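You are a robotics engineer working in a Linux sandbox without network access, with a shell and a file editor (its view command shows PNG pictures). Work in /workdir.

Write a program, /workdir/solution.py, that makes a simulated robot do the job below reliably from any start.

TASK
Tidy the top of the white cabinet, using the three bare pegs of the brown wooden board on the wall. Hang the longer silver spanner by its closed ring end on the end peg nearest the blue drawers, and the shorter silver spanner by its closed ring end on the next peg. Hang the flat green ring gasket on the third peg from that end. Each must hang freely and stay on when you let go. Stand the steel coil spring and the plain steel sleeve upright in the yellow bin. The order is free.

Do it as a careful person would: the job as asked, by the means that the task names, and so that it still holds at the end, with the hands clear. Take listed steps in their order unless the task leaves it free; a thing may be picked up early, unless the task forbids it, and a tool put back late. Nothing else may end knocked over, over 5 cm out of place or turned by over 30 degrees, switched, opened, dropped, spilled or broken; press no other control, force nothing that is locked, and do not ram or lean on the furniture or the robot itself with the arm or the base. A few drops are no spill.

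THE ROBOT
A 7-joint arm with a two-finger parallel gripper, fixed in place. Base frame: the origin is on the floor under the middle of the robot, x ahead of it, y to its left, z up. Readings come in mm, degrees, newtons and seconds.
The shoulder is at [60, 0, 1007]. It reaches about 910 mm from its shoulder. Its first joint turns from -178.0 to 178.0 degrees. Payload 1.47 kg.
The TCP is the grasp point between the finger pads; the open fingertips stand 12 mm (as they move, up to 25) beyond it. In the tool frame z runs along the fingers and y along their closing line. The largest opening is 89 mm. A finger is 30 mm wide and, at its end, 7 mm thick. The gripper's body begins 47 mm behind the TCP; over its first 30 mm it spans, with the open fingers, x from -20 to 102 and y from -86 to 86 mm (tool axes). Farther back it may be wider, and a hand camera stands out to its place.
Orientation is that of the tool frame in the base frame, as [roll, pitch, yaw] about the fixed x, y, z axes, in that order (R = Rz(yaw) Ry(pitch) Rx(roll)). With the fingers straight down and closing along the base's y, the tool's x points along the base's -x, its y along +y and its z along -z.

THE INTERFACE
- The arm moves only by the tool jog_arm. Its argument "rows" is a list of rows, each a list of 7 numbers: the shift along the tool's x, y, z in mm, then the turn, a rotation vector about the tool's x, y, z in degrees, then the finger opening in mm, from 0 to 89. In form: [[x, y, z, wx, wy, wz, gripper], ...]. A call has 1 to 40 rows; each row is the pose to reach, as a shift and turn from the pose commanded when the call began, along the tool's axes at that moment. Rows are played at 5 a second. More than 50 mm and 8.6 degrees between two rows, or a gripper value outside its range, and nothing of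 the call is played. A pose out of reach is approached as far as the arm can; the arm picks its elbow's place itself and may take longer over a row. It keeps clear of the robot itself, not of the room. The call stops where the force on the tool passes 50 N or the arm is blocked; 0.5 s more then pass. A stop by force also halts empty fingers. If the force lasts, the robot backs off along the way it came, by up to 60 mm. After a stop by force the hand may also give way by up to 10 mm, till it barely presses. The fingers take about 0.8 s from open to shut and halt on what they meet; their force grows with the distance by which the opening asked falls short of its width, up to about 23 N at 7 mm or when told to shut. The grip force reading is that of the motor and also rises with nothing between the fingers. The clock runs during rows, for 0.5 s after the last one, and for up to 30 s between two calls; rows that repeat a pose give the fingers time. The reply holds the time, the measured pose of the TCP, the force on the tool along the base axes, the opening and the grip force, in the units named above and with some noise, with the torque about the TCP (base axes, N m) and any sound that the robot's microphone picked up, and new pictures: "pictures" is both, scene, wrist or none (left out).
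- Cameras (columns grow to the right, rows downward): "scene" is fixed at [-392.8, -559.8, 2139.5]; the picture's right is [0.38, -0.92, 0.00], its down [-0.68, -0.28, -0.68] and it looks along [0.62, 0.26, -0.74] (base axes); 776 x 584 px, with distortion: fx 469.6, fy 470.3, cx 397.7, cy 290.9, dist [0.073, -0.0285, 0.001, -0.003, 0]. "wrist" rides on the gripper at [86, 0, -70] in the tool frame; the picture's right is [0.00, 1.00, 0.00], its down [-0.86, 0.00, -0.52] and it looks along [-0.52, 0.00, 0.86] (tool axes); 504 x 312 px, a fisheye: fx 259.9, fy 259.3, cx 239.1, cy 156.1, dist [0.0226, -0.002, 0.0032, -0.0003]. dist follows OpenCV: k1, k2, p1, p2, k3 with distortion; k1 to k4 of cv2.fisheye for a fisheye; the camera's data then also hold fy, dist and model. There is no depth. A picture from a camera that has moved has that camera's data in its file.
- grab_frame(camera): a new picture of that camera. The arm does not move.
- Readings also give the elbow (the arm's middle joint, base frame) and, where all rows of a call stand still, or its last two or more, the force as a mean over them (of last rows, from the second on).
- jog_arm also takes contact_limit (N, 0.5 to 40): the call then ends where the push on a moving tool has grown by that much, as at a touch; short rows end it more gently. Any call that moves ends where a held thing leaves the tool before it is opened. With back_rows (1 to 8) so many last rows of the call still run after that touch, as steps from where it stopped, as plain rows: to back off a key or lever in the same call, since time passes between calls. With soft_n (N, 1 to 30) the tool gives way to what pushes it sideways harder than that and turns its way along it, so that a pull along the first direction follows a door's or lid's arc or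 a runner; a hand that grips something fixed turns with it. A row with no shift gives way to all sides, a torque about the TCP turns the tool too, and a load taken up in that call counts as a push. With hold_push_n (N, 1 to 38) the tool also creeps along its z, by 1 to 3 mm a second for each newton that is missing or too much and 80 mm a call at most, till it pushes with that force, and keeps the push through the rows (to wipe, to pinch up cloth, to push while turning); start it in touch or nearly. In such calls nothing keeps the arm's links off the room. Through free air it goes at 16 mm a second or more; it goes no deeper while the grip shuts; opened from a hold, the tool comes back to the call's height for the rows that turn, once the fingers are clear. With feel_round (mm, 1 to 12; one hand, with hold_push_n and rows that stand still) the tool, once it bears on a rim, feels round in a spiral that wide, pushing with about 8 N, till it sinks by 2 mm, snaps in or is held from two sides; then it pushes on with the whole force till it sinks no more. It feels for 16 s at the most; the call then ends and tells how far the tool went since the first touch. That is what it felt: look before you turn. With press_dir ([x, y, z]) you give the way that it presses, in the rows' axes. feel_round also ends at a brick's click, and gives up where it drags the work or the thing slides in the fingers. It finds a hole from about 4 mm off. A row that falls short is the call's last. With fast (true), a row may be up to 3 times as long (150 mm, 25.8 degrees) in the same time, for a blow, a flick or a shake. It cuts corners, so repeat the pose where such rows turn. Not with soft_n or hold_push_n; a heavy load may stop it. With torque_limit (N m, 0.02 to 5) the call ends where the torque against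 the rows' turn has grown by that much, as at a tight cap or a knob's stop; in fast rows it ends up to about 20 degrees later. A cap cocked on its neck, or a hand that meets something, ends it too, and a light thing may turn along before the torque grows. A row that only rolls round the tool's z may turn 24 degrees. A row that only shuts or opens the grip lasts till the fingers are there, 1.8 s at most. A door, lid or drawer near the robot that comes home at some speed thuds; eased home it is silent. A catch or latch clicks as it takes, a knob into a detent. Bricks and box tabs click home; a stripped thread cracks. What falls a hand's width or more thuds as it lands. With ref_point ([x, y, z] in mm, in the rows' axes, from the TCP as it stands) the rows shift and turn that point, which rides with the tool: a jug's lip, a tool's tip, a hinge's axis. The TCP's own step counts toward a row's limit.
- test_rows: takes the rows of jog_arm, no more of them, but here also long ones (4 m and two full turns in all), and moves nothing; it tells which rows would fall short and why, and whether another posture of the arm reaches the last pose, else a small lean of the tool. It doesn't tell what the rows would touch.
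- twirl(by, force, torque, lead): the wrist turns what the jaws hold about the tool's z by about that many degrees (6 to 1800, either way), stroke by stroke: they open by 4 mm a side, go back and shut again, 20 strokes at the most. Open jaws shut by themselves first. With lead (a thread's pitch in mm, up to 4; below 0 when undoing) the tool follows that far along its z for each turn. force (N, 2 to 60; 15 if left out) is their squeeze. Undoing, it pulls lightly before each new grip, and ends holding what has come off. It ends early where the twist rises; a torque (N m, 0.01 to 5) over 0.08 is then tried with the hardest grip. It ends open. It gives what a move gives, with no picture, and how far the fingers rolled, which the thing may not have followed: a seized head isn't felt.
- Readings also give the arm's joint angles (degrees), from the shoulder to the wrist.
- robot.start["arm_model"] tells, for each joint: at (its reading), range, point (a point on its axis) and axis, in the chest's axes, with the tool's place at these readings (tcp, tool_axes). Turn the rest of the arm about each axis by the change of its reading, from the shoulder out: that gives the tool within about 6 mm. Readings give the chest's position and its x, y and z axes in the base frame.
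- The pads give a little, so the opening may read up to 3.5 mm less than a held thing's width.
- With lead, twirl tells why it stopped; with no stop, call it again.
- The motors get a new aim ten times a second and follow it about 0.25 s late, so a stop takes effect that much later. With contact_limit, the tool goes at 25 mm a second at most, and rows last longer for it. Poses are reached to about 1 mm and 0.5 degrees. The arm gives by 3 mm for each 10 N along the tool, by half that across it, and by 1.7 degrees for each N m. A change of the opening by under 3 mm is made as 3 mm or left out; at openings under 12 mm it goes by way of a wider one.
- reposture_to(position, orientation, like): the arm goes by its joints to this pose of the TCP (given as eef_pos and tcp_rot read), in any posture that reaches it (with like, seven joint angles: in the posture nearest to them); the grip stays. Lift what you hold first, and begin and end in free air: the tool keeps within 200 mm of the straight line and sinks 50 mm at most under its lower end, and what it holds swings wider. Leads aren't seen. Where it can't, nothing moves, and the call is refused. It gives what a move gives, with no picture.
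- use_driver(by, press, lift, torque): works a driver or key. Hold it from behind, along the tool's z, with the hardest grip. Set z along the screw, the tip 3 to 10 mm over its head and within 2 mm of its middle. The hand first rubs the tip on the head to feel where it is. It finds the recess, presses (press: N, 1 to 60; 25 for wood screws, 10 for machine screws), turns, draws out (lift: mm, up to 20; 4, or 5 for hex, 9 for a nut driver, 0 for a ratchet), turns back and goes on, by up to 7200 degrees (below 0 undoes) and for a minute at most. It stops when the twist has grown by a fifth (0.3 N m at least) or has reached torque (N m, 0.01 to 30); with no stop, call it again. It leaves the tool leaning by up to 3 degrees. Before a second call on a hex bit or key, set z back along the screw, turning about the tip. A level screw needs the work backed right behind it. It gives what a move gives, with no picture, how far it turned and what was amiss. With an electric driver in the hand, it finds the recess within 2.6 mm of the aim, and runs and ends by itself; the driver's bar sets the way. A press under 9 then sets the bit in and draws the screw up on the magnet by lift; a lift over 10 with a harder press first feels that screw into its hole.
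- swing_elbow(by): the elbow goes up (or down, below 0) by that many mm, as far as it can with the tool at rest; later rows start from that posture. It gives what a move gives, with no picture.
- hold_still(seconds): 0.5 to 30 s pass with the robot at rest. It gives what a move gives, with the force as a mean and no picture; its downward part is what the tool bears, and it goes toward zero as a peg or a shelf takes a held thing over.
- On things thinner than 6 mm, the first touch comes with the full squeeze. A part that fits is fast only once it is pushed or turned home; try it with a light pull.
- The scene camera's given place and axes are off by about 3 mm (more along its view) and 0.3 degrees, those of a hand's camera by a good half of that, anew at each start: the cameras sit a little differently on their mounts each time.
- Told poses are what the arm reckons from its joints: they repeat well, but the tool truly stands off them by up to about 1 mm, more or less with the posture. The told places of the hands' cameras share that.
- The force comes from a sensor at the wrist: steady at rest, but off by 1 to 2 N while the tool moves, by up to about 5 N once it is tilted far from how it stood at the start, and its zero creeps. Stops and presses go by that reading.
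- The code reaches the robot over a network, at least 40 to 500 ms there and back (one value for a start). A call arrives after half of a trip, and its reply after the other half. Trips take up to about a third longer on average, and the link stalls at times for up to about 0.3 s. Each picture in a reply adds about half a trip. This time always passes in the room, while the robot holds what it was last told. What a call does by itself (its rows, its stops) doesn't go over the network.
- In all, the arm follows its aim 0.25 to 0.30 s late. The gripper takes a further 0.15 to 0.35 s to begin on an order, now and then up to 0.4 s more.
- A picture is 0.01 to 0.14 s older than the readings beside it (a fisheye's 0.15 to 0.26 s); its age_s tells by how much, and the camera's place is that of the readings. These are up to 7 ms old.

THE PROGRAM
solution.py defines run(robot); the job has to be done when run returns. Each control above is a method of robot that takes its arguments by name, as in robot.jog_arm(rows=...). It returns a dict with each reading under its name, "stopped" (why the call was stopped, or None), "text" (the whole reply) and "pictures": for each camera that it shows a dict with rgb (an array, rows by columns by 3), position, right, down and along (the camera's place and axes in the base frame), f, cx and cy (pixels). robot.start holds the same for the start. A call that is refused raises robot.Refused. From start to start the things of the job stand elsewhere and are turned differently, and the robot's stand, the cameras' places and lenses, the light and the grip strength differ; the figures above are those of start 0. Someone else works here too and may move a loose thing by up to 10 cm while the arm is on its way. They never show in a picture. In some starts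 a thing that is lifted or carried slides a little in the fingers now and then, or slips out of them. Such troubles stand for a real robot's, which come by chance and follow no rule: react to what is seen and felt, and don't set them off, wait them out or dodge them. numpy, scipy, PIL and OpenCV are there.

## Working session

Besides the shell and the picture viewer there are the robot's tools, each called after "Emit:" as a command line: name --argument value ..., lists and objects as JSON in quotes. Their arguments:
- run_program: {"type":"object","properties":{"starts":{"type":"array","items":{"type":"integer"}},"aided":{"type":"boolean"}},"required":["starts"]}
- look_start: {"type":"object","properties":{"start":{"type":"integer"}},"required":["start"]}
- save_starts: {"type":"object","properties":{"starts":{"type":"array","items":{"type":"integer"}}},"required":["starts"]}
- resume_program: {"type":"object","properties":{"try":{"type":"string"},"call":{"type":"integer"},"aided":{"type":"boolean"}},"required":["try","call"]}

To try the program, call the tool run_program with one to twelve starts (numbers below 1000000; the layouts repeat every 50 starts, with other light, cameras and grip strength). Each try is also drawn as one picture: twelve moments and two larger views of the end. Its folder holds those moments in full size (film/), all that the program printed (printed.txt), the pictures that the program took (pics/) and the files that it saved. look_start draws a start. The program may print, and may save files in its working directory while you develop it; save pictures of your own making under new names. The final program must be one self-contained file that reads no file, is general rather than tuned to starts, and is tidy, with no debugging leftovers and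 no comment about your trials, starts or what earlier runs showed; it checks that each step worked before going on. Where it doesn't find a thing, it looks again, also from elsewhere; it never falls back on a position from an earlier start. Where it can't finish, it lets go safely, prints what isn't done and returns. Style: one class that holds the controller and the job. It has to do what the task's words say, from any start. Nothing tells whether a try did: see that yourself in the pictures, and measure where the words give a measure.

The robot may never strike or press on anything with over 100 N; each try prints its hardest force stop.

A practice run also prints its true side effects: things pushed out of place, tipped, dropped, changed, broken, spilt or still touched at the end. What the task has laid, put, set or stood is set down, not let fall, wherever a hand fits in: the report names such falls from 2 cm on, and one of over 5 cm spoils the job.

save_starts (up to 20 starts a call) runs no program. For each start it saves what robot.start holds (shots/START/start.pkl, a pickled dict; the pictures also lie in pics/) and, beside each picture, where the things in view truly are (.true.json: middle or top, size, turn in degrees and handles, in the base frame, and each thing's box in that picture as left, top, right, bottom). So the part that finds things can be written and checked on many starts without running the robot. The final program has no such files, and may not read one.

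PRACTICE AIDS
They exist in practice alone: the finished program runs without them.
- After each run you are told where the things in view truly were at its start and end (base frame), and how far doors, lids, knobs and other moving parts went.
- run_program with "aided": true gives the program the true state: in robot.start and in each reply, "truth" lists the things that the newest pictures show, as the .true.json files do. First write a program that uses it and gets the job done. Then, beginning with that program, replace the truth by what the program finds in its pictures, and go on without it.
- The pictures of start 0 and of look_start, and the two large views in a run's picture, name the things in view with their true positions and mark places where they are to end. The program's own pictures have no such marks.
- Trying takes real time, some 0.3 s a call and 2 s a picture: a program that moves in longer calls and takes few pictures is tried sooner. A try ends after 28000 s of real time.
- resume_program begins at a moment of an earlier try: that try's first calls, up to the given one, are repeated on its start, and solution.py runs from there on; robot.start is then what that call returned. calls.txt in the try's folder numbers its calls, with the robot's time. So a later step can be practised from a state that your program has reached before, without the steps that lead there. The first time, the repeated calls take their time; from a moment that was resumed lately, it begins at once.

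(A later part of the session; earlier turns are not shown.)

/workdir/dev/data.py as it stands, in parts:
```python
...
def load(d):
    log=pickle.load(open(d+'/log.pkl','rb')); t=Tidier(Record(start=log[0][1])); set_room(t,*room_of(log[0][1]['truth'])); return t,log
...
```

Emit:
run_program --starts '[55,58,63,64]' --aided true

```text
start 55: the program ran to its end; ended at 405 s after 231 calls; force stops 0; side effects: none; picture: runs/018_start55/film.png
truly, at the start (base frame, mm): twenty-two millimeter ring spanner middle [463.0, -20.0, 903.0], turned 0.0 degrees; seal ring board sixth peg top [475.0, 594.0, 1404.0], turned -90.0 degrees; fourteen millimeter ring spanner middle [422.0, -120.0, 903.0], turned 0.0 degrees; seal ring board fifth peg top [345.0, 594.0, 1404.0], turned -90.0 degrees; ring gasket middle [454.0, -250.0, 901.0], turned -105.0 degrees; seal ring board fourth peg top [215.0, 594.0, 1404.0], turned -90.0 degrees; seal spring middle [695.0, -230.0, 925.0], turned -59.0 degrees; yellow parts bin middle [498.0, -552.0, 935.0], turned 109.0 degrees; sleeve for shrinking middle [697.0, -104.0, 935.0], turned -162.0 degrees; o-ring drawer bank number thirty-one drawer middle [683.0, 88.0, 1251.0], slid to 0.0 (shut 0.0, open 158.0); o-ring drawer bank number twenty-five drawer middle [683.0, 88.0, 1346.0], slid to 0.0 (shut 0.0, open 158.0); o-ring drawer bank number thirty-two drawer middle [683.0, -67.0, 1251.0], slid to 0.0 (shut 0.0, open 158.0); o-ring drawer bank number twenty-six drawer middle [683.0, -67.0, 1346.0], slid to 0.0 (shut 0.0, open 158.0); o-ring drawer bank number nineteen drawer middle [683.0, 88.0, 1441.0], slid to 0.0 (shut 0.0, open 158.0); o-ring drawer bank number twenty drawer middle [683.0,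 -67.0, 1441.0], slid to 0.0 (shut 0.0, open 158.0); o-ring drawer bank number thirty-three drawer middle [683.0, -222.0, 1251.0], slid to 0.0 (shut 0.0, open 158.0)
truly, at the end (base frame, mm): twenty-two millimeter ring spanner middle [475.0, 597.0, 1267.0], turned -137.0 degrees; seal ring board sixth peg top [475.0, 594.0, 1404.0], turned -90.0 degrees; fourteen millimeter ring spanner middle [345.0, 596.0, 1311.0], turned -62.0 degrees; seal ring board fifth peg top [345.0, 594.0, 1404.0], turned -90.0 degrees; ring gasket middle [216.0, 593.0, 1373.0], turned 2.0 degrees; seal ring board fourth peg top [215.0, 594.0, 1404.0], turned -90.0 degrees; seal spring middle [474.0, -562.0, 929.0], turned -122.0 degrees; yellow parts bin middle [498.0, -552.0, 935.0], turned 109.0 degrees; sleeve for shrinking middle [558.0, -533.0, 939.0], turned 175.0 degrees; o-ring middle [85.0, 595.0, 1379.0], turned -180.0 degrees; o-ring middle [85.0, 611.0, 1379.0], turned 180.0 degrees; o-ring drawer bank number nineteen drawer middle [683.0, 88.0, 1441.0], slid to 0.0 (shut 0.0, open 158.0); o-ring drawer bank number thirteen drawer middle [683.0, 88.0, 1536.0], slid to 0.0 (shut 0.0, open 158.0)
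truly, parts that move: o-ring drawer bank number thirty-one drawer slides from 0 (shut) to 158 (open) mm: 0 at the start, 0 to 0 on the way, 0 at the end; o-ring drawer bank number twenty-five drawer slides from 0 (shut) to 158 (open) mm: 0 at the start, 0 to 0 on the way, 0 at the end; o-ring drawer bank number thirty-two drawer slides from 0 (shut) to 158 (open) mm: 0 at the start, 0 to 0 on the way, 0 at the end; o-ring drawer bank number twenty-six drawer slides from 0 (shut) to 158 (open) mm: 0 at the start, 0 to 0 on the way, 0 at the end; o-ring drawer bank number nineteen drawer slides from 0 (shut) to 158 (open) mm: 0 at the start, 0 to 0 on the way, 0 at the end; o-ring drawer bank number twenty drawer slides from 0 (shut) to 158 (open) mm: 0 at the start, 0 to 0 on the way, 0 at the end; o-ring drawer bank number thirty-three drawer slides from 0 (shut) to 158 (open) mm: 0 at the start, 0 to 0 on the way, 0 at the end; o-ring drawer bank number thirteen drawer slides from 0 (shut) to 158 (open) mm: 0 at the start, 0 to 0 on the way, 0 at the end
Setback: the coil spring is not seen where it was. [173]
All is done. [232]
real 440s robot 405s calls 232

start 58: the program ran to its end; ended at 405 s after 213 calls; force stops 0; side effects: none; picture: runs/018_start58/film.png
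truly, at the start (base frame, mm): twenty-two millimeter ring spanner middle [444.0, -410.0, 903.0], turned 134.0 degrees; seal ring board sixth peg top [827.0, 84.0, 1404.0], turned -135.0 degrees; fourteen millimeter ring spanner middle [327.0, -406.0, 903.0], turned -54.0 degrees; seal ring board fifth peg top [735.0, 176.0, 1404.0], turned -135.0 degrees; ring gasket middle [148.0, -444.0, 901.0], turned -161.0 degrees; seal ring board fourth peg top [643.0, 268.0, 1404.0], turned -135.0 degrees; seal spring middle [252.0, -537.0, 925.0], turned -154.0 degrees; yellow parts bin middle [335.0, -740.0, 935.0], turned 124.0 degrees; sleeve for shrinking middle [549.0, -640.0, 935.0], turned -48.0 degrees; o-ring middle [552.0, 361.0, 1379.0], turned 135.0 degrees
truly, at the end (base frame, mm): twenty-two millimeter ring spanner middle [828.0, 86.0, 1267.0], turned 123.0 degrees; seal ring board sixth peg top [827.0, 84.0, 1404.0], turned -135.0 degrees; fourteen millimeter ring spanner middle [736.0, 178.0, 1311.0], turned 6.0 degrees; seal ring board fifth peg top [735.0, 176.0, 1404.0], turned -135.0 degrees; ring gasket middle [639.0, 266.0, 1370.0], turned -45.0 degrees; seal ring board fourth peg top [643.0, 268.0, 1404.0], turned -135.0 degrees; seal spring middle [379.0, -744.0, 929.0], turned -156.0 degrees; yellow parts bin middle [335.0, -740.0, 935.0], turned 124.0 degrees; sleeve for shrinking middle [315.0, -756.0, 939.0], turned -57.0 degrees; o-ring middle [552.0, 361.0, 1379.0], turned 135.0 degrees; o-ring middle [563.0, 372.0, 1379.0], turned 135.0 degrees; o-ring middle [460.0, 453.0, 1379.0], turned 135.0 degrees; o-ring middle [471.0, 464.0, 1379.0], turned 135.0 degrees
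truly, parts that move: o-ring drawer bank number nineteen drawer slides from 0 (shut) to 158 (open) mm: 0 at the start, 0 to 0 on the way, 0 at the end; o-ring drawer bank number thirty-one drawer slides from 0 (shut) to 158 (open) mm: 0 at the start, 0 to 0 on the way, 0 at the end; o-ring drawer bank number thirty-two drawer slides from 0 (shut) to 158 (open) mm: 0 at the start, 0 to 0 on the way, 0 at the end; o-ring drawer bank number twenty-five drawer slides from 0 (shut) to 158 (open) mm: 0 at the start, 0 to 0 on the way, 0 at the end; o-ring drawer bank number twenty-six drawer slides from 0 (shut) to 158 (open) mm: 0 at the start, 0 to 0 on the way, 0 at the end; o-ring drawer bank number thirty-three drawer slides from 0 (shut) to 158 (open) mm: 0 at the start, 0 to 0 on the way, 0 at the end; o-ring drawer bank number twenty drawer slides from 0 (shut) to 158 (open) mm: 0 at the start, 0 to 0 on the way, 0 at the end; o-ring drawer bank number twenty-seven drawer slides from 0 (shut) to 158 (open) mm: 0 at the start, 0 to 0 on the way, 0 at the end
All is done. [214]
real 408s robot 404s calls 214

start 63: the program ran to its end; ended at 396 s after 220 calls; force stops 0; side effects: none; picture: runs/018_start63/film.png
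truly, at the start (base frame, mm): twenty-two millimeter ring spanner middle [523.0, -99.0, 903.0], turned 6.0 degrees; seal ring board sixth peg top [525.0, 544.0, 1404.0], turned -90.0 degrees; fourteen millimeter ring spanner middle [484.0, -176.0, 903.0], turned -4.0 degrees; seal ring board fifth peg top [395.0, 544.0, 1404.0], turned -90.0 degrees; ring gasket middle [459.0, -321.0, 901.0], turned 100.0 degrees; seal ring board fourth peg top [265.0, 544.0, 1404.0], turned -90.0 degrees; seal spring middle [760.0, -276.0, 925.0], turned 51.0 degrees; yellow parts bin middle [639.0, -507.0, 935.0], turned -3.0 degrees; sleeve for shrinking middle [741.0, -40.0, 935.0], turned 174.0 degrees; o-ring drawer bank number thirty-one drawer middle [733.0, 38.0, 1251.0], slid to 0.0 (shut 0.0, open 158.0); o-ring drawer bank number twenty-five drawer middle [733.0, 38.0, 1346.0], slid to 0.0 (shut 0.0, open 158.0); o-ring drawer bank number thirty-two drawer middle [733.0, -117.0, 1251.0], slid to 0.0 (shut 0.0, open 158.0); o-ring drawer bank number twenty-six drawer middle [733.0, -117.0, 1346.0], slid to 0.0 (shut 0.0, open 158.0); o-ring drawer bank number nineteen drawer middle [733.0, 38.0, 1441.0], slid to 0.0 (shut 0.0, open 158.0); o-ring drawer bank number twenty drawer middle [733.0, -117.0, 1441.0], slid to 0.0 (shut 0.0, open 158.0); o-ring drawer bank number thirteen drawer middle [733.0, 38.0, 1536.0], slid to 0.0 (shut 0.0, open 158.0)
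truly, at the end (base frame, mm): twenty-two millimeter ring spanner middle [525.0, 547.0, 1267.0], turned 59.0 degrees; seal ring board sixth peg top [525.0, 544.0, 1404.0], turned -90.0 degrees; fourteen millimeter ring spanner middle [395.0, 547.0, 1311.0], turned 108.0 degrees; seal ring board fifth peg top [395.0, 544.0, 1404.0], turned -90.0 degrees; ring gasket middle [264.0, 542.0, 1373.0], turned 179.0 degrees; seal ring board fourth peg top [265.0, 544.0, 1404.0], turned -90.0 degrees; seal spring middle [664.0, -540.0, 929.0], turned 61.0 degrees; yellow parts bin middle [639.0, -507.0, 935.0], turned -3.0 degrees; sleeve for shrinking middle [641.0, -479.0, 939.0], turned 132.0 degrees; o-ring middle [135.0, 545.0, 1379.0], turned -180.0 degrees; o-ring middle [135.0, 561.0, 1379.0], turned 180.0 degrees; o-ring middle [5.0, 545.0, 1379.0], turned -180.0 degrees; o-ring middle [5.0, 561.0, 1379.0], turned 180.0 degrees
truly, parts that move: o-ring drawer bank number thirty-one drawer slides from 0 (shut) to 158 (open) mm: 0 at the start, 0 to 0 on the way, 0 at the end; o-ring drawer bank number twenty-five drawer slides from 0 (shut) to 158 (open) mm: 0 at the start, 0 to 0 on the way, 0 at the end; o-ring drawer bank number thirty-two drawer slides from 0 (shut) to 158 (open) mm: 0 at the start, 0 to 0 on the way, 0 at the end; o-ring drawer bank number twenty-six drawer slides from 0 (shut) to 158 (open) mm: 0 at the start, 0 to 0 on the way, 0 at the end; o-ring drawer bank number nineteen drawer slides from 0 (shut) to 158 (open) mm: 0 at the start, 0 to 0 on the way, 0 at the end; o-ring drawer bank number twenty drawer slides from 0 (shut) to 158 (open) mm: 0 at the start, 0 to 0 on the way, 0 at the end; o-ring drawer bank number thirteen drawer slides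 from 0 (shut) to 158 (open) mm: 0 at the start, 0 to 0 on the way, 0 at the end; o-ring drawer bank number thirty-three drawer slides from 0 (shut) to 158 (open) mm: 0 at the start, 0 to 0 on the way, 0 at the end
Setback: the sleeve is not seen where it was. [142]
All is done. [221]
real 482s robot 396s calls 221

start 64: the program ran to its end; ended at 447 s after 241 calls; force stops 0; side effects: none; picture: runs/018_start64/film.png
truly, at the start (base frame, mm): twenty-two millimeter ring spanner middle [289.0, -409.0, 903.0], turned -45.0 degrees; seal ring board sixth peg top [685.0, 13.0, 1404.0], turned -135.0 degrees; fourteen millimeter ring spanner middle [175.0, -498.0, 903.0], turned -136.0 degrees; seal ring board fifth peg top [593.0, 105.0, 1404.0], turned -135.0 degrees; ring gasket middle [25.0, -496.0, 901.0], turned 48.0 degrees; seal ring board fourth peg top [501.0, 197.0, 1404.0], turned -135.0 degrees; seal spring middle [140.0, -850.0, 925.0], turned 119.0 degrees; yellow parts bin middle [321.0, -717.0, 935.0], turned -142.0 degrees; sleeve for shrinking middle [474.0, -643.0, 935.0], turned 113.0 degrees; o-ring middle [410.0, 290.0, 1379.0], turned 135.0 degrees; o-ring middle [422.0, 301.0, 1379.0], turned 135.0 degrees; o-ring middle [318.0, 382.0, 1379.0], turned 135.0 degrees; o-ring middle [330.0, 393.0, 1379.0], turned 135.0 degrees
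truly, at the end (base frame, mm): twenty-two millimeter ring spanner middle [687.0, 15.0, 1267.0], turned -13.0 degrees; seal ring board sixth peg top [685.0, 13.0, 1404.0], turned -135.0 degrees; fourteen millimeter ring spanner middle [595.0, 106.0, 1311.0], turned -51.0 degrees; seal ring board fifth peg top [593.0, 105.0, 1404.0], turned -135.0 degrees; ring gasket middle [500.0, 197.0, 1374.0], turned 134.0 degrees; seal ring board fourth peg top [501.0, 197.0, 1404.0], turned -135.0 degrees; seal spring middle [299.0, -692.0, 929.0], turned 138.0 degrees; yellow parts bin middle [321.0, -717.0, 935.0], turned -142.0 degrees; sleeve for shrinking middle [337.0, -738.0, 939.0], turned 150.0 degrees; o-ring drawer bank number thirty-three drawer middle [255.0, -711.0, 1251.0], slid to 0.0 (shut 0.0, open 158.0); o-ring drawer bank number thirty-two drawer middle [364.0, -601.0, 1251.0], slid to 0.0 (shut 0.0, open 158.0); o-ring drawer bank number thirty-four drawer middle [145.0, -821.0, 1251.0], slid to 0.0 (shut 0.0, open 158.0); o-ring drawer bank number twenty-seven drawer middle [255.0, -711.0, 1346.0], slid to 0.0 (shut 0.0, open 158.0); seal parts cabinet carbon rings drawer middle [49.0, -614.0, 794.0], slid to 0.0 (shut 0.0, open 396.0); o-ring drawer bank number twenty-six drawer middle [364.0, -601.0, 1346.0], slid to 0.0 (shut 0.0, open 158.0); o-ring drawer bank number thirty-one drawer middle [474.0, -492.0, 1251.0], slid to 0.0 (shut 0.0, open 158.0)
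truly, parts that move: o-ring drawer bank number nineteen drawer slides from 0 (shut) to 158 (open) mm: 0 at the start, 0 to 0 on the way, 0 at the end; o-ring drawer bank number thirteen drawer slides from 0 (shut) to 158 (open) mm: 0 at the start, 0 to 0 on the way, 0 at the end; o-ring drawer bank number twenty-five drawer slides from 0 (shut) to 158 (open) mm: 0 at the start, 0 to 0 on the way, 0 at the end; o-ring drawer bank number thirty-one drawer slides from 0 (shut) to 158 (open) mm: 0 at the start, 0 to 0 on the way, 0 at the end; o-ring drawer bank number twenty-six drawer slides from 0 (shut) to 158 (open) mm: 0 at the start, 0 to 0 on the way, 0 at the end; o-ring drawer bank number thirty-two drawer slides from 0 (shut) to 158 (open) mm: 0 at the start, 0 to 0 on the way, 0 at the end; o-ring drawer bank number twenty drawer slides from 0 (shut) to 158 (open) mm: 0 at the start, 0 to 0 on the way, 0 at the end; o-ring drawer bank number thirty-three drawer slides from 0 (shut) to 158 (open) mm: 0 at the start, 0 to 0 on the way, 0 at the end
Setback: the sleeve is not seen where it was. [150]
All is done. [242]
real 510s robot 446s calls 242
```

```bash
cd /workdir; python dev/slides.py 18 | cut -c1-150; grep -E "SAY|TRUTH|REFUSED" runs/018*/calls.log | cut -c1-170; grep -B3 "not seen where" runs/018*/calls.log | grep locate | cut -c1-170; ls runs/018_start58/film
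```

```text
018_start55 picks 5
018_start58 picks 6
018_start63 picks 5
018_start64 picks 5
  45 long hang>travel>sweep>sweep dt 7.3 z 1034 w 22.3 d [0.7 0.3 4.3] g [-0.3 -7.7  6.3] 
  88 short hang>travel>sweep>sweep dt 15.9 z 1362 w 15.2 d [-5.6 -0.9 -0.6] g [-9.9 -0.  -1.5] 
runs/018_start55/calls.log:   TRUTH moved spring [695.0, -230.0, 925.0] [632.0, -238.0, 925.0] tilt 0
runs/018_start55/calls.log:SAY Setback: the coil spring is not seen where it was.
runs/018_start55/calls.log:SAY All is done.
runs/018_start58/calls.log:   TRUTH moved long [444.0, -410.0, 903.0] [416.0, -351.0, 903.0] tilt 0
runs/018_start58/calls.log:SAY All is done.
runs/018_start63/calls.log:   TRUTH moved sleeve [741.0, -40.0, 935.0] [751.0, -112.0, 935.0] tilt 0
runs/018_start63/calls.log:SAY Setback: the sleeve is not seen where it was.
runs/018_start63/calls.log:SAY All is done.
runs/018_start64/calls.log:   TRUTH moved sleeve [474.0, -643.0, 935.0] [402.0, -605.0, 935.0] tilt 0
runs/018_start64/calls.log:SAY Setback: the sleeve is not seen where it was.
runs/018_start64/calls.log:SAY All is done.
runs/018_start55/calls.log-   locate take>go_in>see_again spring 1 0.16 [ 201.4 -858.7  900. ] 0 tilt 0/0 err [46.1 13.6  0. ]
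runs/018_start63/calls.log-   locate take>go_in>see_again sleeve 1 0.11 [ 225.8 -632.9  900. ] 0 tilt 0/0 err [ 0.6 62.3  0. ]
runs/018_start64/calls.log-   locate take>go_in>see_again sleeve 1 0.16 [ 319.7 -670.6  900. ] 0 tilt 0/0 err [82.6  7.3  0. ]
00_0s.png
01_14s.png
02_53s.png
03_73s.png
04_95s.png
05_120s.png
06_154s.png
07_185s.png
08_231s.png
09_275s.png
10_353s.png
11_405s.png
```

View /workdir/runs/018_start58/film.png

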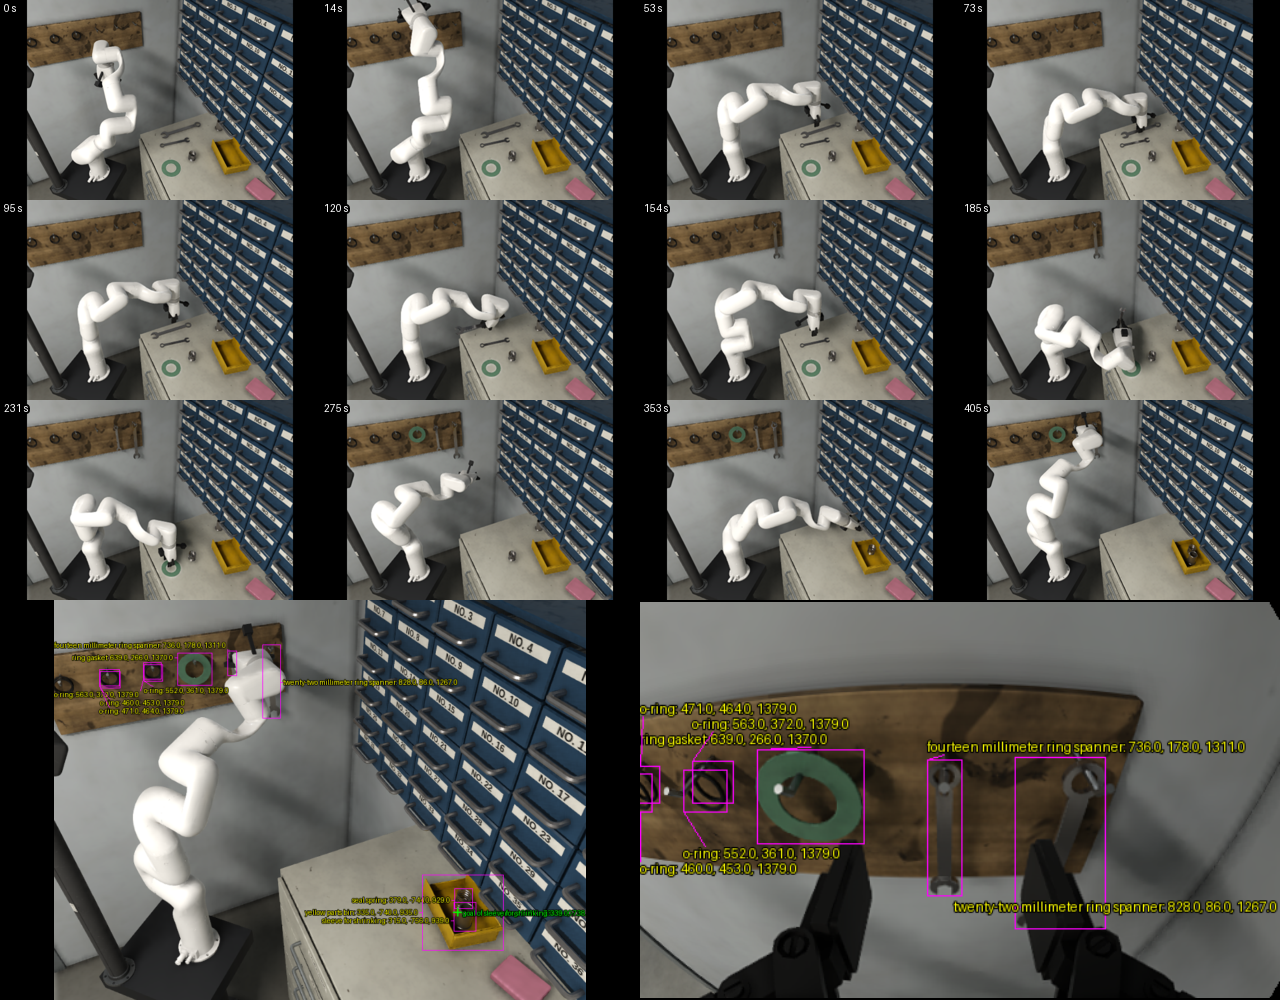

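```bash
cd /workdir; python - <<'E'
import pickle,glob,numpy as np
for d in sorted(glob.glob('/workdir/runs/018*')):
    log=pickle.load(open(d+'/log.pkl','rb')); print(d[-7:]); last=None
    for k,(tag,r,st) in enumerate(log):
        for x in r.get('truth',[]):
            if x['name']=='ring gasket' and 1360<x['centre'][2]<1395 and (x['centre'],x['tilt'])!=last:
                last=(x['centre'],x['tilt']); print('  ',k,tag[-22:],r['time'],x['centre'],x['yaw'],x['tilt'],x['foot_top_z'],r['force'],r['eef_pos'][2],(r['stopped'] or '')[:18])
E
```

```text
start55
   128 hang>jog 222.0 [215.0, 596.0, 1386.0] 2.0 96 [1319.0, 1453.0] [0.8, 1.2, -1.4] 1383.8 
   129 hang>shift>jog 224.5 [216.0, 596.0, 1373.0] 2.0 96 [1306.0, 1440.0] [1.2, 0.8, -0.8] 1371.2 stopped in row 9: 
   130 hang>grip 226.7 [216.0, 593.0, 1373.0] 2.0 90 [1306.0, 1440.0] [1.0, 0.9, -1.0] 1371.2 
start58
   137 hang>travel>sweep 245.4 [557.0, 16.0, 1386.0] -54.0 102 [1315.0, 1457.0] [-0.2, -0.2, -0.4] 1379.8 
   146 hang>jog 258.2 [643.0, 269.0, 1386.0] -41.0 97 [1312.0, 1460.0] [-0.1, -0.3, -0.8] 1385.2 
   147 hang>shift>jog 261.0 [643.0, 268.0, 1371.0] -41.0 97 [1297.0, 1445.0] [0.2, -1.2, 0.2] 1369.5 stopped in row 11:
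   148 hang>grip 262.9 [639.0, 266.0, 1370.0] -45.0 90 [1294.0, 1446.0] [-0.5, -0.4, -0.2] 1369.7 
start63
   125 hang>jog 217.4 [265.0, 545.0, 1386.0] 179.0 96 [1321.0, 1452.0] [-0.2, -0.2, 0.1] 1383.2 
   126 hang>shift>jog 219.9 [264.0, 545.0, 1373.0] 179.0 96 [1308.0, 1439.0] [-0.2, -0.3, 0.7] 1370.2 stopped in row 9: 
   127 hang>grip 222.1 [264.0, 542.0, 1373.0] 179.0 90 [1308.0, 1438.0] [0.1, -0.3, 0.6] 1370.4 
start64
   132 hang>jog 217.2 [504.0, 198.0, 1387.0] 134.0 96 [1326.0, 1448.0] [-4.1, -1.0, -1.8] 1384.1 
   133 hang>shift>jog 219.7 [503.0, 198.0, 1374.0] 134.0 96 [1313.0, 1435.0] [-4.5, -0.9, -0.9] 1371.5 stopped in row 9: 
   134 hang>grip 221.8 [500.0, 197.0, 1374.0] 134.0 90 [1315.0, 1433.0] [-4.1, -1.0, -1.4] 1371.5 
```

Emit:
run_program --starts '[13,5,8,14]' --aided true

```text
start 13: the program ran to its end; ended at 523 s after 290 calls; force stops 0; side effects: none; picture: runs/019_start13/film.png
truly, at the start (base frame, mm): twenty-two millimeter ring spanner middle [523.0, -99.0, 903.0], turned 6.0 degrees; seal ring board sixth peg top [525.0, 544.0, 1404.0], turned -90.0 degrees; fourteen millimeter ring spanner middle [484.0, -176.0, 903.0], turned -4.0 degrees; seal ring board fifth peg top [395.0, 544.0, 1404.0], turned -90.0 degrees; ring gasket middle [459.0, -321.0, 901.0], turned 100.0 degrees; seal ring board fourth peg top [265.0, 544.0, 1404.0], turned -90.0 degrees; seal spring middle [760.0, -276.0, 925.0], turned 51.0 degrees; yellow parts bin middle [639.0, -507.0, 935.0], turned -3.0 degrees; sleeve for shrinking middle [741.0, -40.0, 935.0], turned 174.0 degrees; o-ring drawer bank number thirty-one drawer middle [733.0, 38.0, 1251.0], slid to 0.0 (shut 0.0, open 158.0); o-ring drawer bank number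 twenty-five drawer middle [733.0, 38.0, 1346.0], slid to 0.0 (shut 0.0, open 158.0); o-ring drawer bank number thirty-two drawer middle [733.0, -117.0, 1251.0], slid to 0.0 (shut 0.0, open 158.0); o-ring drawer bank number twenty-six drawer middle [733.0, -117.0, 1346.0], slid to 0.0 (shut 0.0, open 158.0); o-ring drawer bank number nineteen drawer middle [733.0, 38.0, 1441.0], slid to 0.0 (shut 0.0, open 158.0); o-ring drawer bank number twenty drawer middle [733.0, -117.0, 1441.0], slid to 0.0 (shut 0.0, open 158.0); o-ring drawer bank number thirteen drawer middle [733.0, 38.0, 1536.0], slid to 0.0 (shut 0.0, open 158.0)
truly, at the end (base frame, mm): twenty-two millimeter ring spanner middle [525.0, 547.0, 1267.0], turned 150.0 degrees; seal ring board sixth peg top [525.0, 544.0, 1404.0], turned -90.0 degrees; fourteen millimeter ring spanner middle [395.0, 546.0, 1311.0], turned 130.0 degrees; seal ring board fifth peg top [395.0, 544.0, 1404.0], turned -90.0 degrees; ring gasket middle [264.0, 542.0, 1373.0], turned 179.0 degrees; seal ring board fourth peg top [265.0, 544.0, 1404.0], turned -90.0 degrees; seal spring middle [638.0, -480.0, 929.0], turned 36.0 degrees; yellow parts bin middle [639.0, -507.0, 935.0], turned -3.0 degrees; sleeve for shrinking middle [635.0, -566.0, 939.0], turned 128.0 degrees; o-ring middle [135.0, 545.0, 1379.0], turned -180.0 degrees; o-ring middle [135.0, 561.0, 1379.0], turned 180.0 degrees; o-ring middle [5.0, 545.0, 1379.0], turned -180.0 degrees; o-ring middle [5.0, 561.0, 1379.0], turned 180.0 degrees
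truly, parts that move: o-ring drawer bank number thirty-one drawer slides from 0 (shut) to 158 (open) mm: 0 at the start, 0 to 0 on the way, 0 at the end; o-ring drawer bank number twenty-five drawer slides from 0 (shut) to 158 (open) mm: 0 at the start, 0 to 0 on the way, 0 at the end; o-ring drawer bank number thirty-two drawer slides from 0 (shut) to 158 (open) mm: 0 at the start, 0 to 0 on the way, 0 at the end; o-ring drawer bank number twenty-six drawer slides from 0 (shut) to 158 (open) mm: 0 at the start, 0 to 0 on the way, 0 at the end; o-ring drawer bank number nineteen drawer slides from 0 (shut) to 158 (open) mm: 0 at the start, 0 to 0 on the way, 0 at the end; o-ring drawer bank number twenty drawer slides from 0 (shut) to 158 (open) mm: 0 at the start, 0 to 0 on the way, 0 at the end; o-ring drawer bank number thirteen drawer slides from 0 (shut) to 158 (open) mm: 0 at the start, 0 to 0 on the way, 0 at the end; o-ring drawer bank number thirty-three drawer slides from 0 (shut) to 158 (open) mm: 0 at the start, 0 to 0 on the way, 0 at the end
Setback: the sleeve is not seen where it was. [141]
Setback: the sleeve has slid down in the fingers. [174]
Setback: the yellow bin is not seen where it was. [232]
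Setback: the coil spring left the fingers. [239]
All is done. [291]
real 900s robot 522s calls 291

start 5: the program ran to its end; ended at 453 s after 258 calls; force stops 0; side effects: none; picture: runs/019_start5/film.png
truly, at the start (base frame, mm): twenty-two millimeter ring spanner middle [463.0, -20.0, 903.0], turned 0.0 degrees; seal ring board sixth peg top [475.0, 594.0, 1404.0], turned -90.0 degrees; fourteen millimeter ring spanner middle [422.0, -120.0, 903.0], turned 0.0 degrees; seal ring board fifth peg top [345.0, 594.0, 1404.0], turned -90.0 degrees; ring gasket middle [454.0, -250.0, 901.0], turned -105.0 degrees; seal ring board fourth peg top [215.0, 594.0, 1404.0], turned -90.0 degrees; seal spring middle [695.0, -230.0, 925.0], turned -59.0 degrees; yellow parts bin middle [498.0, -552.0, 935.0], turned 109.0 degrees; sleeve for shrinking middle [697.0, -104.0, 935.0], turned -162.0 degrees; o-ring drawer bank number thirty-one drawer middle [683.0, 88.0, 1251.0], slid to 0.0 (shut 0.0, open 158.0); o-ring drawer bank number twenty-five drawer middle [683.0, 88.0, 1346.0], slid to 0.0 (shut 0.0, open 158.0); o-ring drawer bank number thirty-two drawer middle [683.0, -67.0, 1251.0], slid to 0.0 (shut 0.0, open 158.0); o-ring drawer bank number twenty-six drawer middle [683.0, -67.0, 1346.0], slid to 0.0 (shut 0.0, open 158.0); o-ring drawer bank number nineteen drawer middle [683.0, 88.0, 1441.0], slid to 0.0 (shut 0.0, open 158.0); o-ring drawer bank number twenty drawer middle [683.0, -67.0, 1441.0], slid to 0.0 (shut 0.0, open 158.0); o-ring drawer bank number thirty-three drawer middle [683.0, -222.0, 1251.0], slid to 0.0 (shut 0.0, open 158.0)
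truly, at the end (base frame, mm): twenty-two millimeter ring spanner middle [475.0, 594.0, 1267.0], turned 126.0 degrees; seal ring board sixth peg top [475.0, 594.0, 1404.0], turned -90.0 degrees; fourteen millimeter ring spanner middle [345.0, 597.0, 1311.0], turned -154.0 degrees; seal ring board fifth peg top [345.0, 594.0, 1404.0], turned -90.0 degrees; ring gasket middle [214.0, 592.0, 1370.0], turned 0.0 degrees; seal ring board fourth peg top [215.0, 594.0, 1404.0], turned -90.0 degrees; seal spring middle [473.0, -558.0, 929.0], turned -117.0 degrees; yellow parts bin middle [498.0, -552.0, 935.0], turned 109.0 degrees; sleeve for shrinking middle [557.0, -531.0, 939.0], turned 171.0 degrees; o-ring middle [85.0, 595.0, 1379.0], turned -180.0 degrees; o-ring middle [85.0, 611.0, 1379.0], turned 180.0 degrees; o-ring middle [-45.0, 595.0, 1379.0], turned -180.0 degrees; o-ring middle [-45.0, 611.0, 1379.0], turned 180.0 degrees
truly, parts that move: o-ring drawer bank number thirty-one drawer slides from 0 (shut) to 158 (open) mm: 0 at the start, 0 to 0 on the way, 0 at the end; o-ring drawer bank number twenty-five drawer slides from 0 (shut) to 158 (open) mm: 0 at the start, 0 to 0 on the way, 0 at the end; o-ring drawer bank number thirty-two drawer slides from 0 (shut) to 158 (open) mm: 0 at the start, 0 to 0 on the way, 0 at the end; o-ring drawer bank number twenty-six drawer slides from 0 (shut) to 158 (open) mm: 0 at the start, 0 to 0 on the way, 0 at the end; o-ring drawer bank number nineteen drawer slides from 0 (shut) to 158 (open) mm: 0 at the start, 0 to 0 on the way, 0 at the end; o-ring drawer bank number twenty drawer slides from 0 (shut) to 158 (open) mm: 0 at the start, 0 to 0 on the way, 0 at the end; o-ring drawer bank number thirty-three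 drawer slides from 0 (shut) to 158 (open) mm: 0 at the start, 0 to 0 on the way, 0 at the end; o-ring drawer bank number twenty-seven drawer slides from 0 (shut) to 158 (open) mm: 0 at the start, 0 to 0 on the way, 0 at the end
Setback: the ring gasket left the fingers. [111]
Setback: the ring gasket left the fingers. [145]
All is done. [259]
real 724s robot 452s calls 259

start 8: the program ran to its end; ended at 560 s after 305 calls; force stops 0; side effects: none; picture: runs/019_start8/film.png
truly, at the start (base frame, mm): twenty-two millimeter ring spanner middle [444.0, -410.0, 903.0], turned 134.0 degrees; seal ring board sixth peg top [827.0, 84.0, 1404.0], turned -135.0 degrees; fourteen millimeter ring spanner middle [327.0, -406.0, 903.0], turned -54.0 degrees; seal ring board fifth peg top [735.0, 176.0, 1404.0], turned -135.0 degrees; ring gasket middle [148.0, -444.0, 901.0], turned -161.0 degrees; seal ring board fourth peg top [643.0, 268.0, 1404.0], turned -135.0 degrees; seal spring middle [252.0, -537.0, 925.0], turned -154.0 degrees; yellow parts bin middle [335.0, -740.0, 935.0], turned 124.0 degrees; sleeve for shrinking middle [549.0, -640.0, 935.0], turned -48.0 degrees; o-ring middle [552.0, 361.0, 1379.0], turned 135.0 degrees
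truly, at the end (base frame, mm): twenty-two millimeter ring spanner middle [828.0, 85.0, 1267.0], turned 51.0 degrees; seal ring board sixth peg top [827.0, 84.0, 1404.0], turned -135.0 degrees; fourteen millimeter ring spanner middle [736.0, 177.0, 1311.0], turned -3.0 degrees; seal ring board fifth peg top [735.0, 176.0, 1404.0], turned -135.0 degrees; ring gasket middle [640.0, 266.0, 1370.0], turned -45.0 degrees; seal ring board fourth peg top [643.0, 268.0, 1404.0], turned -135.0 degrees; seal spring middle [380.0, -744.0, 929.0], turned -155.0 degrees; yellow parts bin middle [335.0, -740.0, 935.0], turned 124.0 degrees; sleeve for shrinking middle [316.0, -755.0, 939.0], turned 162.0 degrees; o-ring drawer bank number thirty-three drawer middle [396.0, -640.0, 1251.0], slid to 0.0 (shut 0.0, open 158.0); o-ring drawer bank number thirty-four drawer middle [287.0, -750.0, 1251.0], slid to 0.0 (shut 0.0, open 158.0); seal parts cabinet carbon rings drawer middle [190.0, -544.0, 794.0], slid to 0.0 (shut 0.0, open 396.0); packing foam middle [184.0, -919.0, 913.0]; o-ring drawer bank number thirty-two drawer middle [506.0, -531.0, 1251.0], slid to 0.0 (shut 0.0, open 158.0); o-ring drawer bank number twenty-seven drawer middle [396.0, -640.0, 1346.0], slid to 0.0 (shut 0.0, open 158.0); o-ring drawer bank number thirty-five drawer middle [177.0, -859.0, 1251.0], slid to 0.0 (shut 0.0, open 158.0)
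truly, parts that move: o-ring drawer bank number thirty-two drawer slides from 0 (shut) to 158 (open) mm: 0 at the start, 0 to 0 on the way, 0 at the end; o-ring drawer bank number thirty-three drawer slides from 0 (shut) to 158 (open) mm: 0 at the start, 0 to 0 on the way, 0 at the end; o-ring drawer bank number twenty-six drawer slides from 0 (shut) to 158 (open) mm: 0 at the start, 0 to 0 on the way, 0 at the end; o-ring drawer bank number thirty-one drawer slides from 0 (shut) to 158 (open) mm: 0 at the start, 0 to 0 on the way, 0 at the end; o-ring drawer bank number twenty-seven drawer slides from 0 (shut) to 158 (open) mm: 0 at the start, 0 to 0 on the way, 0 at the end; o-ring drawer bank number twenty-five drawer slides from 0 (shut) to 158 (open) mm: 0 at the start, 0 to 0 on the way, 0 at the end; o-ring drawer bank number twenty drawer slides from 0 (shut) to 158 (open) mm: 0 at the start, 0 to 0 on the way, 0 at the end; o-ring drawer bank number twenty-one drawer slides from 0 (shut) to 158 (open) mm: 0 at the start, 0 to 0 on the way, 0 at the end
Setback: the sleeve left the fingers. [195]
All is done. [306]
real 967s robot 560s calls 306

start 14: the program ran to its end; ended at 438 s after 252 calls; force stops 0; side effects: none; picture: runs/019_start14/film.png
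truly, at the start (base frame, mm): twenty-two millimeter ring spanner middle [289.0, -409.0, 903.0], turned -45.0 degrees; seal ring board sixth peg top [685.0, 13.0, 1404.0], turned -135.0 degrees; fourteen millimeter ring spanner middle [175.0, -498.0, 903.0], turned -136.0 degrees; seal ring board fifth peg top [593.0, 105.0, 1404.0], turned -135.0 degrees; ring gasket middle [25.0, -496.0, 901.0], turned 48.0 degrees; seal ring board fourth peg top [501.0, 197.0, 1404.0], turned -135.0 degrees; seal spring middle [140.0, -850.0, 925.0], turned 119.0 degrees; yellow parts bin middle [321.0, -717.0, 935.0], turned -142.0 degrees; sleeve for shrinking middle [474.0, -643.0, 935.0], turned 113.0 degrees; o-ring middle [410.0, 290.0, 1379.0], turned 135.0 degrees; o-ring middle [422.0, 301.0, 1379.0], turned 135.0 degrees; o-ring middle [318.0, 382.0, 1379.0], turned 135.0 degrees; o-ring middle [330.0, 393.0, 1379.0], turned 135.0 degrees
truly, at the end (base frame, mm): twenty-two millimeter ring spanner middle [686.0, 14.0, 1266.0], turned 80.0 degrees; seal ring board sixth peg top [685.0, 13.0, 1404.0], turned -135.0 degrees; fourteen millimeter ring spanner middle [594.0, 107.0, 1311.0], turned 108.0 degrees; seal ring board fifth peg top [593.0, 105.0, 1404.0], turned -135.0 degrees; ring gasket middle [499.0, 196.0, 1374.0], turned 134.0 degrees; seal ring board fourth peg top [501.0, 197.0, 1404.0], turned -135.0 degrees; seal spring middle [299.0, -690.0, 929.0], turned 138.0 degrees; yellow parts bin middle [321.0, -717.0, 935.0], turned -142.0 degrees; sleeve for shrinking middle [337.0, -738.0, 939.0], turned 92.0 degrees; o-ring drawer bank number thirty-three drawer middle [255.0, -711.0, 1251.0], slid to 0.0 (shut 0.0, open 158.0); o-ring drawer bank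 number thirty-two drawer middle [364.0, -601.0, 1251.0], slid to 0.0 (shut 0.0, open 158.0); o-ring drawer bank number thirty-four drawer middle [145.0, -821.0, 1251.0], slid to 0.0 (shut 0.0, open 158.0); o-ring drawer bank number twenty-seven drawer middle [255.0, -711.0, 1346.0], slid to 0.0 (shut 0.0, open 158.0); seal parts cabinet carbon rings drawer middle [49.0, -614.0, 794.0], slid to 0.0 (shut 0.0, open 396.0); o-ring drawer bank number twenty-six drawer middle [364.0, -601.0, 1346.0], slid to 0.0 (shut 0.0, open 158.0); o-ring drawer bank number thirty-one drawer middle [474.0, -492.0, 1251.0], slid to 0.0 (shut 0.0, open 158.0)
truly, parts that move: o-ring drawer bank number nineteen drawer slides from 0 (shut) to 158 (open) mm: 0 at the start, 0 to 0 on the way, 0 at the end; o-ring drawer bank number thirteen drawer slides from 0 (shut) to 158 (open) mm: 0 at the start, 0 to 0 on the way, 0 at the end; o-ring drawer bank number thirty-two drawer slides from 0 (shut) to 158 (open) mm: 0 at the start, 0 to 0 on the way, 0 at the end; o-ring drawer bank number thirty-one drawer slides from 0 (shut) to 158 (open) mm: 0 at the start, 0 to 0 on the way, 0 at the end; o-ring drawer bank number twenty-six drawer slides from 0 (shut) to 158 (open) mm: 0 at the start, 0 to 0 on the way, 0 at the end; o-ring drawer bank number twenty-five drawer slides from 0 (shut) to 158 (open) mm: 0 at the start, 0 to 0 on the way, 0 at the end; o-ring drawer bank number thirty-three drawer slides from 0 (shut) to 158 (open) mm: 0 at the start, 0 to 0 on the way, 0 at the end; o-ring drawer bank number twenty drawer slides from 0 (shut) to 158 (open) mm: 0 at the start, 0 to 0 on the way, 0 at the end
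Setback: no clear way was found for the arm. [140]
Setback: no clear way was found for the arm. [224]
All is done. [253]
real 725s robot 438s calls 253
```

```bash
cd /workdir; python dev/carries.py 19 | cut -c1-150 | grep -E "start|slide|LOST"; grep -B9 -A4 "no clear way" runs/019_start14/calls.log | cut -c1-150; grep -B4 -A8 "yellow bin is not" runs/019_start13/calls.log | cut -c1-170; grep -h "TRUTH\|PLAN" runs/019_start{5,8,13}/calls.log
```

```text
019_start5
  39 long   tilt 0 force 27.5 dur 31 path 1112  slide4@265-647mm 11-14s z1224 slide4@1026-1105mm 23-28s z1328
  73 short  tilt 0 force 28.0 dur 33 path 1131  slide3@269-619mm 13-16s z1184 slide6@619-998mm 16-18s z1361
  109 gasket tilt 0 force 25.9 dur 2 path 50  LOST@0-50mm 0-2s z975
  143 gasket tilt 0 force 27.2 dur 2 path 50  LOST@0-50mm 0-2s z975
019_start8
  193 sleeve tilt 45 overlap 39 force 20.4 dur 6 path 216  LOST@0-216mm 0-6s z1028
  230 sleeve tilt 41 force 19.9 dur 18 path 529  slide8@0-137mm 0-4s z1033
019_start13
  38 long   tilt 0 force 27.7 dur 35 path 1230  slide6@227-262mm 12-14s z1055 slide11@262-832mm 14-17s z1154
  75 short  tilt 0 force 27.5 dur 33 path 1024  slide4@182-193mm 9-11s z1064
  220 spring tilt 40 overlap 26 force 27.8 dur 34 path 1215  slide6@860-1076mm 26-28s z1175 LOST@1133-1215mm 32-34s z1129
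019_start14
  172 sleeve tilt 50 overlap 28 force 27.9 dur 26 path 574  slide6@248-347mm 8-10s z1072
132 hang>settle>jog jog 1 t 208.7 at [-300.9 -114.2 1406.1] q [ -3 -50  10 130  97  41 -84] F [0.2, -0.7, -0.7] w 28.8   real 2.4
133 hang>settle>jog jog 1 t 209.6 at [-300.8 -115.2 1404.6] q [ -3 -50  10 130  97  41 -84] F [0.3, -0.7, -0.7] w 28.8   real 1.9
134 hang>jog jog 17 t 213.6 at [-301.   -61.8 1383.9] q [ -4 -43  16 127 107  36 -93] F [-0.4, -0.7, -0.3] w 28.8   real 9.0
135 hang>shift>jog jog 12 t 216.1 at [-301.4  -62.3 1371.4] q [ -3 -43  16 129 110  36 -95] F [-0.1, -0.6, 0.6] w 28.4 stopped in row 9: the force on 
136 hang>grip jog 4 t 218.1 at [-301.4  -62.3 1371.4] q [ -3 -43  16 129 110  36 -95] F [0.0, -0.6, -0.2] w 43.6   real 3.4
137 hang>shift>jog jog 6 t 220.0 at [-301.5 -172.5 1371.6] q [ -1 -61   3 141  93  44 -83] F [-0.2, -0.5, -0.8] w 43.6   real 2.8
139 hang>confirm>look ['wrist']
   fit hang>confirm>seen_done 0.61 [-43.   -0.4  -1.2  -0.2]
PLAN sleeve tilt 50  cost 9 merit 28 
SAY Setback: no clear way was found for the arm.
140 survey>grip jog 4 t 225.3 at [-301.2 -172.6 1371.6] q [ -1 -61   3 141  93  44 -83] F [0.0, 0.1, -0.5] w 88.8   real 4.0
141 survey>look_down>face>travel>sweep rep 0 t 227.3 at [-321.9 -223.  1416.1] q [ 39 -61 -31 139  94  62 -95] F [0.1, -0.9, -0.7] w 88.8   real 2.7
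142 survey>look_down>face>travel>sweep>sweep rep 0 t 229.1 at [ -92.  -330.3 1307.8] q [-11 -40 -30 127  65  71 -76] F [-0.2, -0.1, 0.0] w 88.8   real
143 survey>look_down>face>travel>sweep>sweep rep 0 t 231.5 at [ -53.6 -686.4 1166.5] q [-54 -22 -33 115  33  76 -55] F [-0.2, -0.5, -0.2] w 88.8   rea
--
219 confirm>look_at_pegs>look ['wrist']
   fit confirm>seen_done 0.33 [-40.6   0.1  -0.8   0. ]
   fit confirm>seen_done 0.52 [-39.4   0.1   1.8   0.5]
   fit confirm>seen_done 0.60 [-41.1   1.5   0.2  -0.9]
   locate confirm>seen_done sleeve 1 0.00 [ 283.9 -818.2  904. ] -9 tilt 0/0 err [-0.5  0.3  0. ]
220 confirm>look_at_pegs>face>travel>sweep rep 0 t 388.0 at [-196.7 -224.4 1405.6] q [  59  -61  -17  121  117  -24 -139] F [-0.2, -0.8, -0.5] w 59.6 
221 confirm>look_at_pegs>face>travel>sweep rep 0 t 388.9 at [-196.7 -224.4 1405.9] q [  61  -61  -17  122  114  -26 -136] F [-0.3, -0.5, -0.7] w 59.6 
222 confirm>look_at_pegs>face>travel>sweep rep 0 t 389.8 at [-196.7 -224.  1405.7] q [  59  -61  -17  121  116  -24 -138] F [-0.3, -1.1, -0.8] w 59.6 
223 confirm>look_at_pegs>face>travel>sweep rep 0 t 390.8 at [-196.8 -224.1 1405.6] q [  61  -61  -17  122  113  -26 -136] F [0.0, -0.9, -0.9] w 59.6  
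SAY Setback: no clear way was found for the arm.
224 survey>grip jog 4 t 392.8 at [-196.8 -224.  1405.5] q [  61  -61  -17  122  113  -26 -136] F [-0.2, -1.3, -1.0] w 88.8   real 2.0
225 survey>look_down>face>travel>sweep>sweep rep 0 t 396.0 at [-142.  -173.2 1500.8] q [   8  -31  -16  104   77   50 -111] F [-0.4, -0.9, -0.5] w 88.
226 survey>look_down>face>travel>sweep>sweep rep 0 t 398.4 at [ -79.5 -427.8 1213.8] q [-42   0 -19  86  42 126 -87] F [0.1, -0.8, -0.3] w 88.8   real
227 survey>look_down>face>travel>sweep rep 0 t 400.7 at [ -61.3 -683.7 1172.9] q [-96 -38  16 128  18  55 -14] F [-0.3, -0.8, -0.7] w 88.8   real 2.1
229 stand_in_bin>set_down>go_in>jog jog 12 t 420.2 at [  105.8 -1062.7   974.2] q [-49  40   4  71  39  50 -74] F [0.7, 1.2, -0.2] w 42.8   real 7.3
231 stand_in_bin>set_down>go_in>watch>look ['wrist']
   slide true [-3.5 -0.6 -0. ] tilt 0
   locate stand_in_bin>set_down>go_in>watch>see_again bin 1 0.37 [  111.  -1134.2   900. ] -90 err [ -1.  -38.3   0. ] 3.2
SAY Setback: the yellow bin is not seen where it was.
232 back_out>jog jog 12 t 425.1 at [   70.9 -1066.2  1054.9] q [-52  33   2  69  37  59 -70] F [0.5, 0.8, 0.0] w 42.8   real 4.6
233 survey>look_down>face>travel>sweep rep 0 t 428.0 at [ -65.9 -930.8 1096.5] q [-45  -9  -2 115  26  51 -52] F [0.3, 0.7, -0.1] w 42.8   real 3.6
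234 survey>look_down>face>travel>sweep rep 0 t 430.2 at [ -59.4 -729.8 1174.8] q [-26 -30   0 122  16  59 -31] F [0.4, 0.7, -0.2] w 42.4   real 2.7
236 survey>look_down>look ['wrist']
237 survey>look_down>face>travel>sweep>sweep rep 0 t 434.5 at [ -39.1 -776.1 1148.3] q [ -3 -31 -14 132 -34  41  23] F [0.7, 0.3, -0.4] w 42.4   real 4.0
238 survey>look_down>face>travel>sweep>sweep rep 0 t 436.3 at [   5.5 -709.8 1129.4] q [ 16 -32 -26 139 -67  28  61] F [0.3, 0.0, 0.2] w 20.4 the held thing left the tool
SAY Setback: the coil spring left the fingers.
239 survey>grip jog 4 t 438.9 at [   5.8 -709.  1129.1] q [ 16 -32 -25 139 -67  28  61] F [0.2, 0.5, 0.9] w 88.8   real 2.7
PLAN longer spanner tilt 0  cost 0 merit 38 
PLAN shorter spanner tilt 0  cost 0 merit 37 
PLAN ring gasket tilt 0  cost 0 merit 39 
   TRUTH moved gasket [454.0, -250.0, 901.0] [415.0, -266.0, 901.0] tilt 0
PLAN ring gasket tilt 0  cost 0 merit 38 
   TRUTH moved gasket [415.0, -266.0, 901.0] [381.0, -284.0, 901.0] tilt 0
PLAN ring gasket tilt 0  cost 0 merit 37 
PLAN sleeve tilt 35  cost 7 merit 29 
PLAN coil spring tilt 35  cost 11 merit 28 
PLAN longer spanner tilt 0  cost 0 merit 30 park
   TRUTH moved long [444.0, -410.0, 903.0] [417.0, -351.0, 903.0] tilt 0
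PLAN longer spanner tilt 0  cost 0 merit 38 
PLAN shorter spanner tilt 0  cost 0 merit 29 
PLAN ring gasket tilt 0  cost 0 merit 39 
PLAN coil spring tilt 40  cost 5 merit 26 
PLAN sleeve tilt 45  cost 6 merit 18 
   TRUTH moved sleeve [549.0, -640.0, 935.0] [531.0, -579.0, 924.0] tilt 94
PLAN sleeve tilt 135 LYING cost 15 merit 15 park
   TRUTH moved sleeve [531.0, -579.0, 924.0] [301.0, -293.0, 924.0] tilt 94
PLAN sleeve tilt 65 LYING cost 0 merit 13 park
   TRUTH moved sleeve [301.0, -293.0, 924.0] [305.0, -355.0, 935.0] tilt 0
PLAN sleeve tilt 40  cost 5 merit 22 
PLAN longer spanner tilt 0  cost 0 merit 38 
PLAN shorter spanner tilt 0  cost 0 merit 36 
PLAN ring gasket tilt 0  cost 0 merit 40 
PLAN sleeve tilt 35  cost 7 merit 28 
   TRUTH moved sleeve [741.0, -40.0, 935.0] [695.0, -110.0, 935.0] tilt 0
PLAN sleeve tilt 35  cost 9 merit 27 
PLAN sleeve tilt 35  cost 7 merit 30 
PLAN coil spring tilt 40  cost 8 merit 26 
PLAN coil spring tilt 22  cost 6 merit 30 
```

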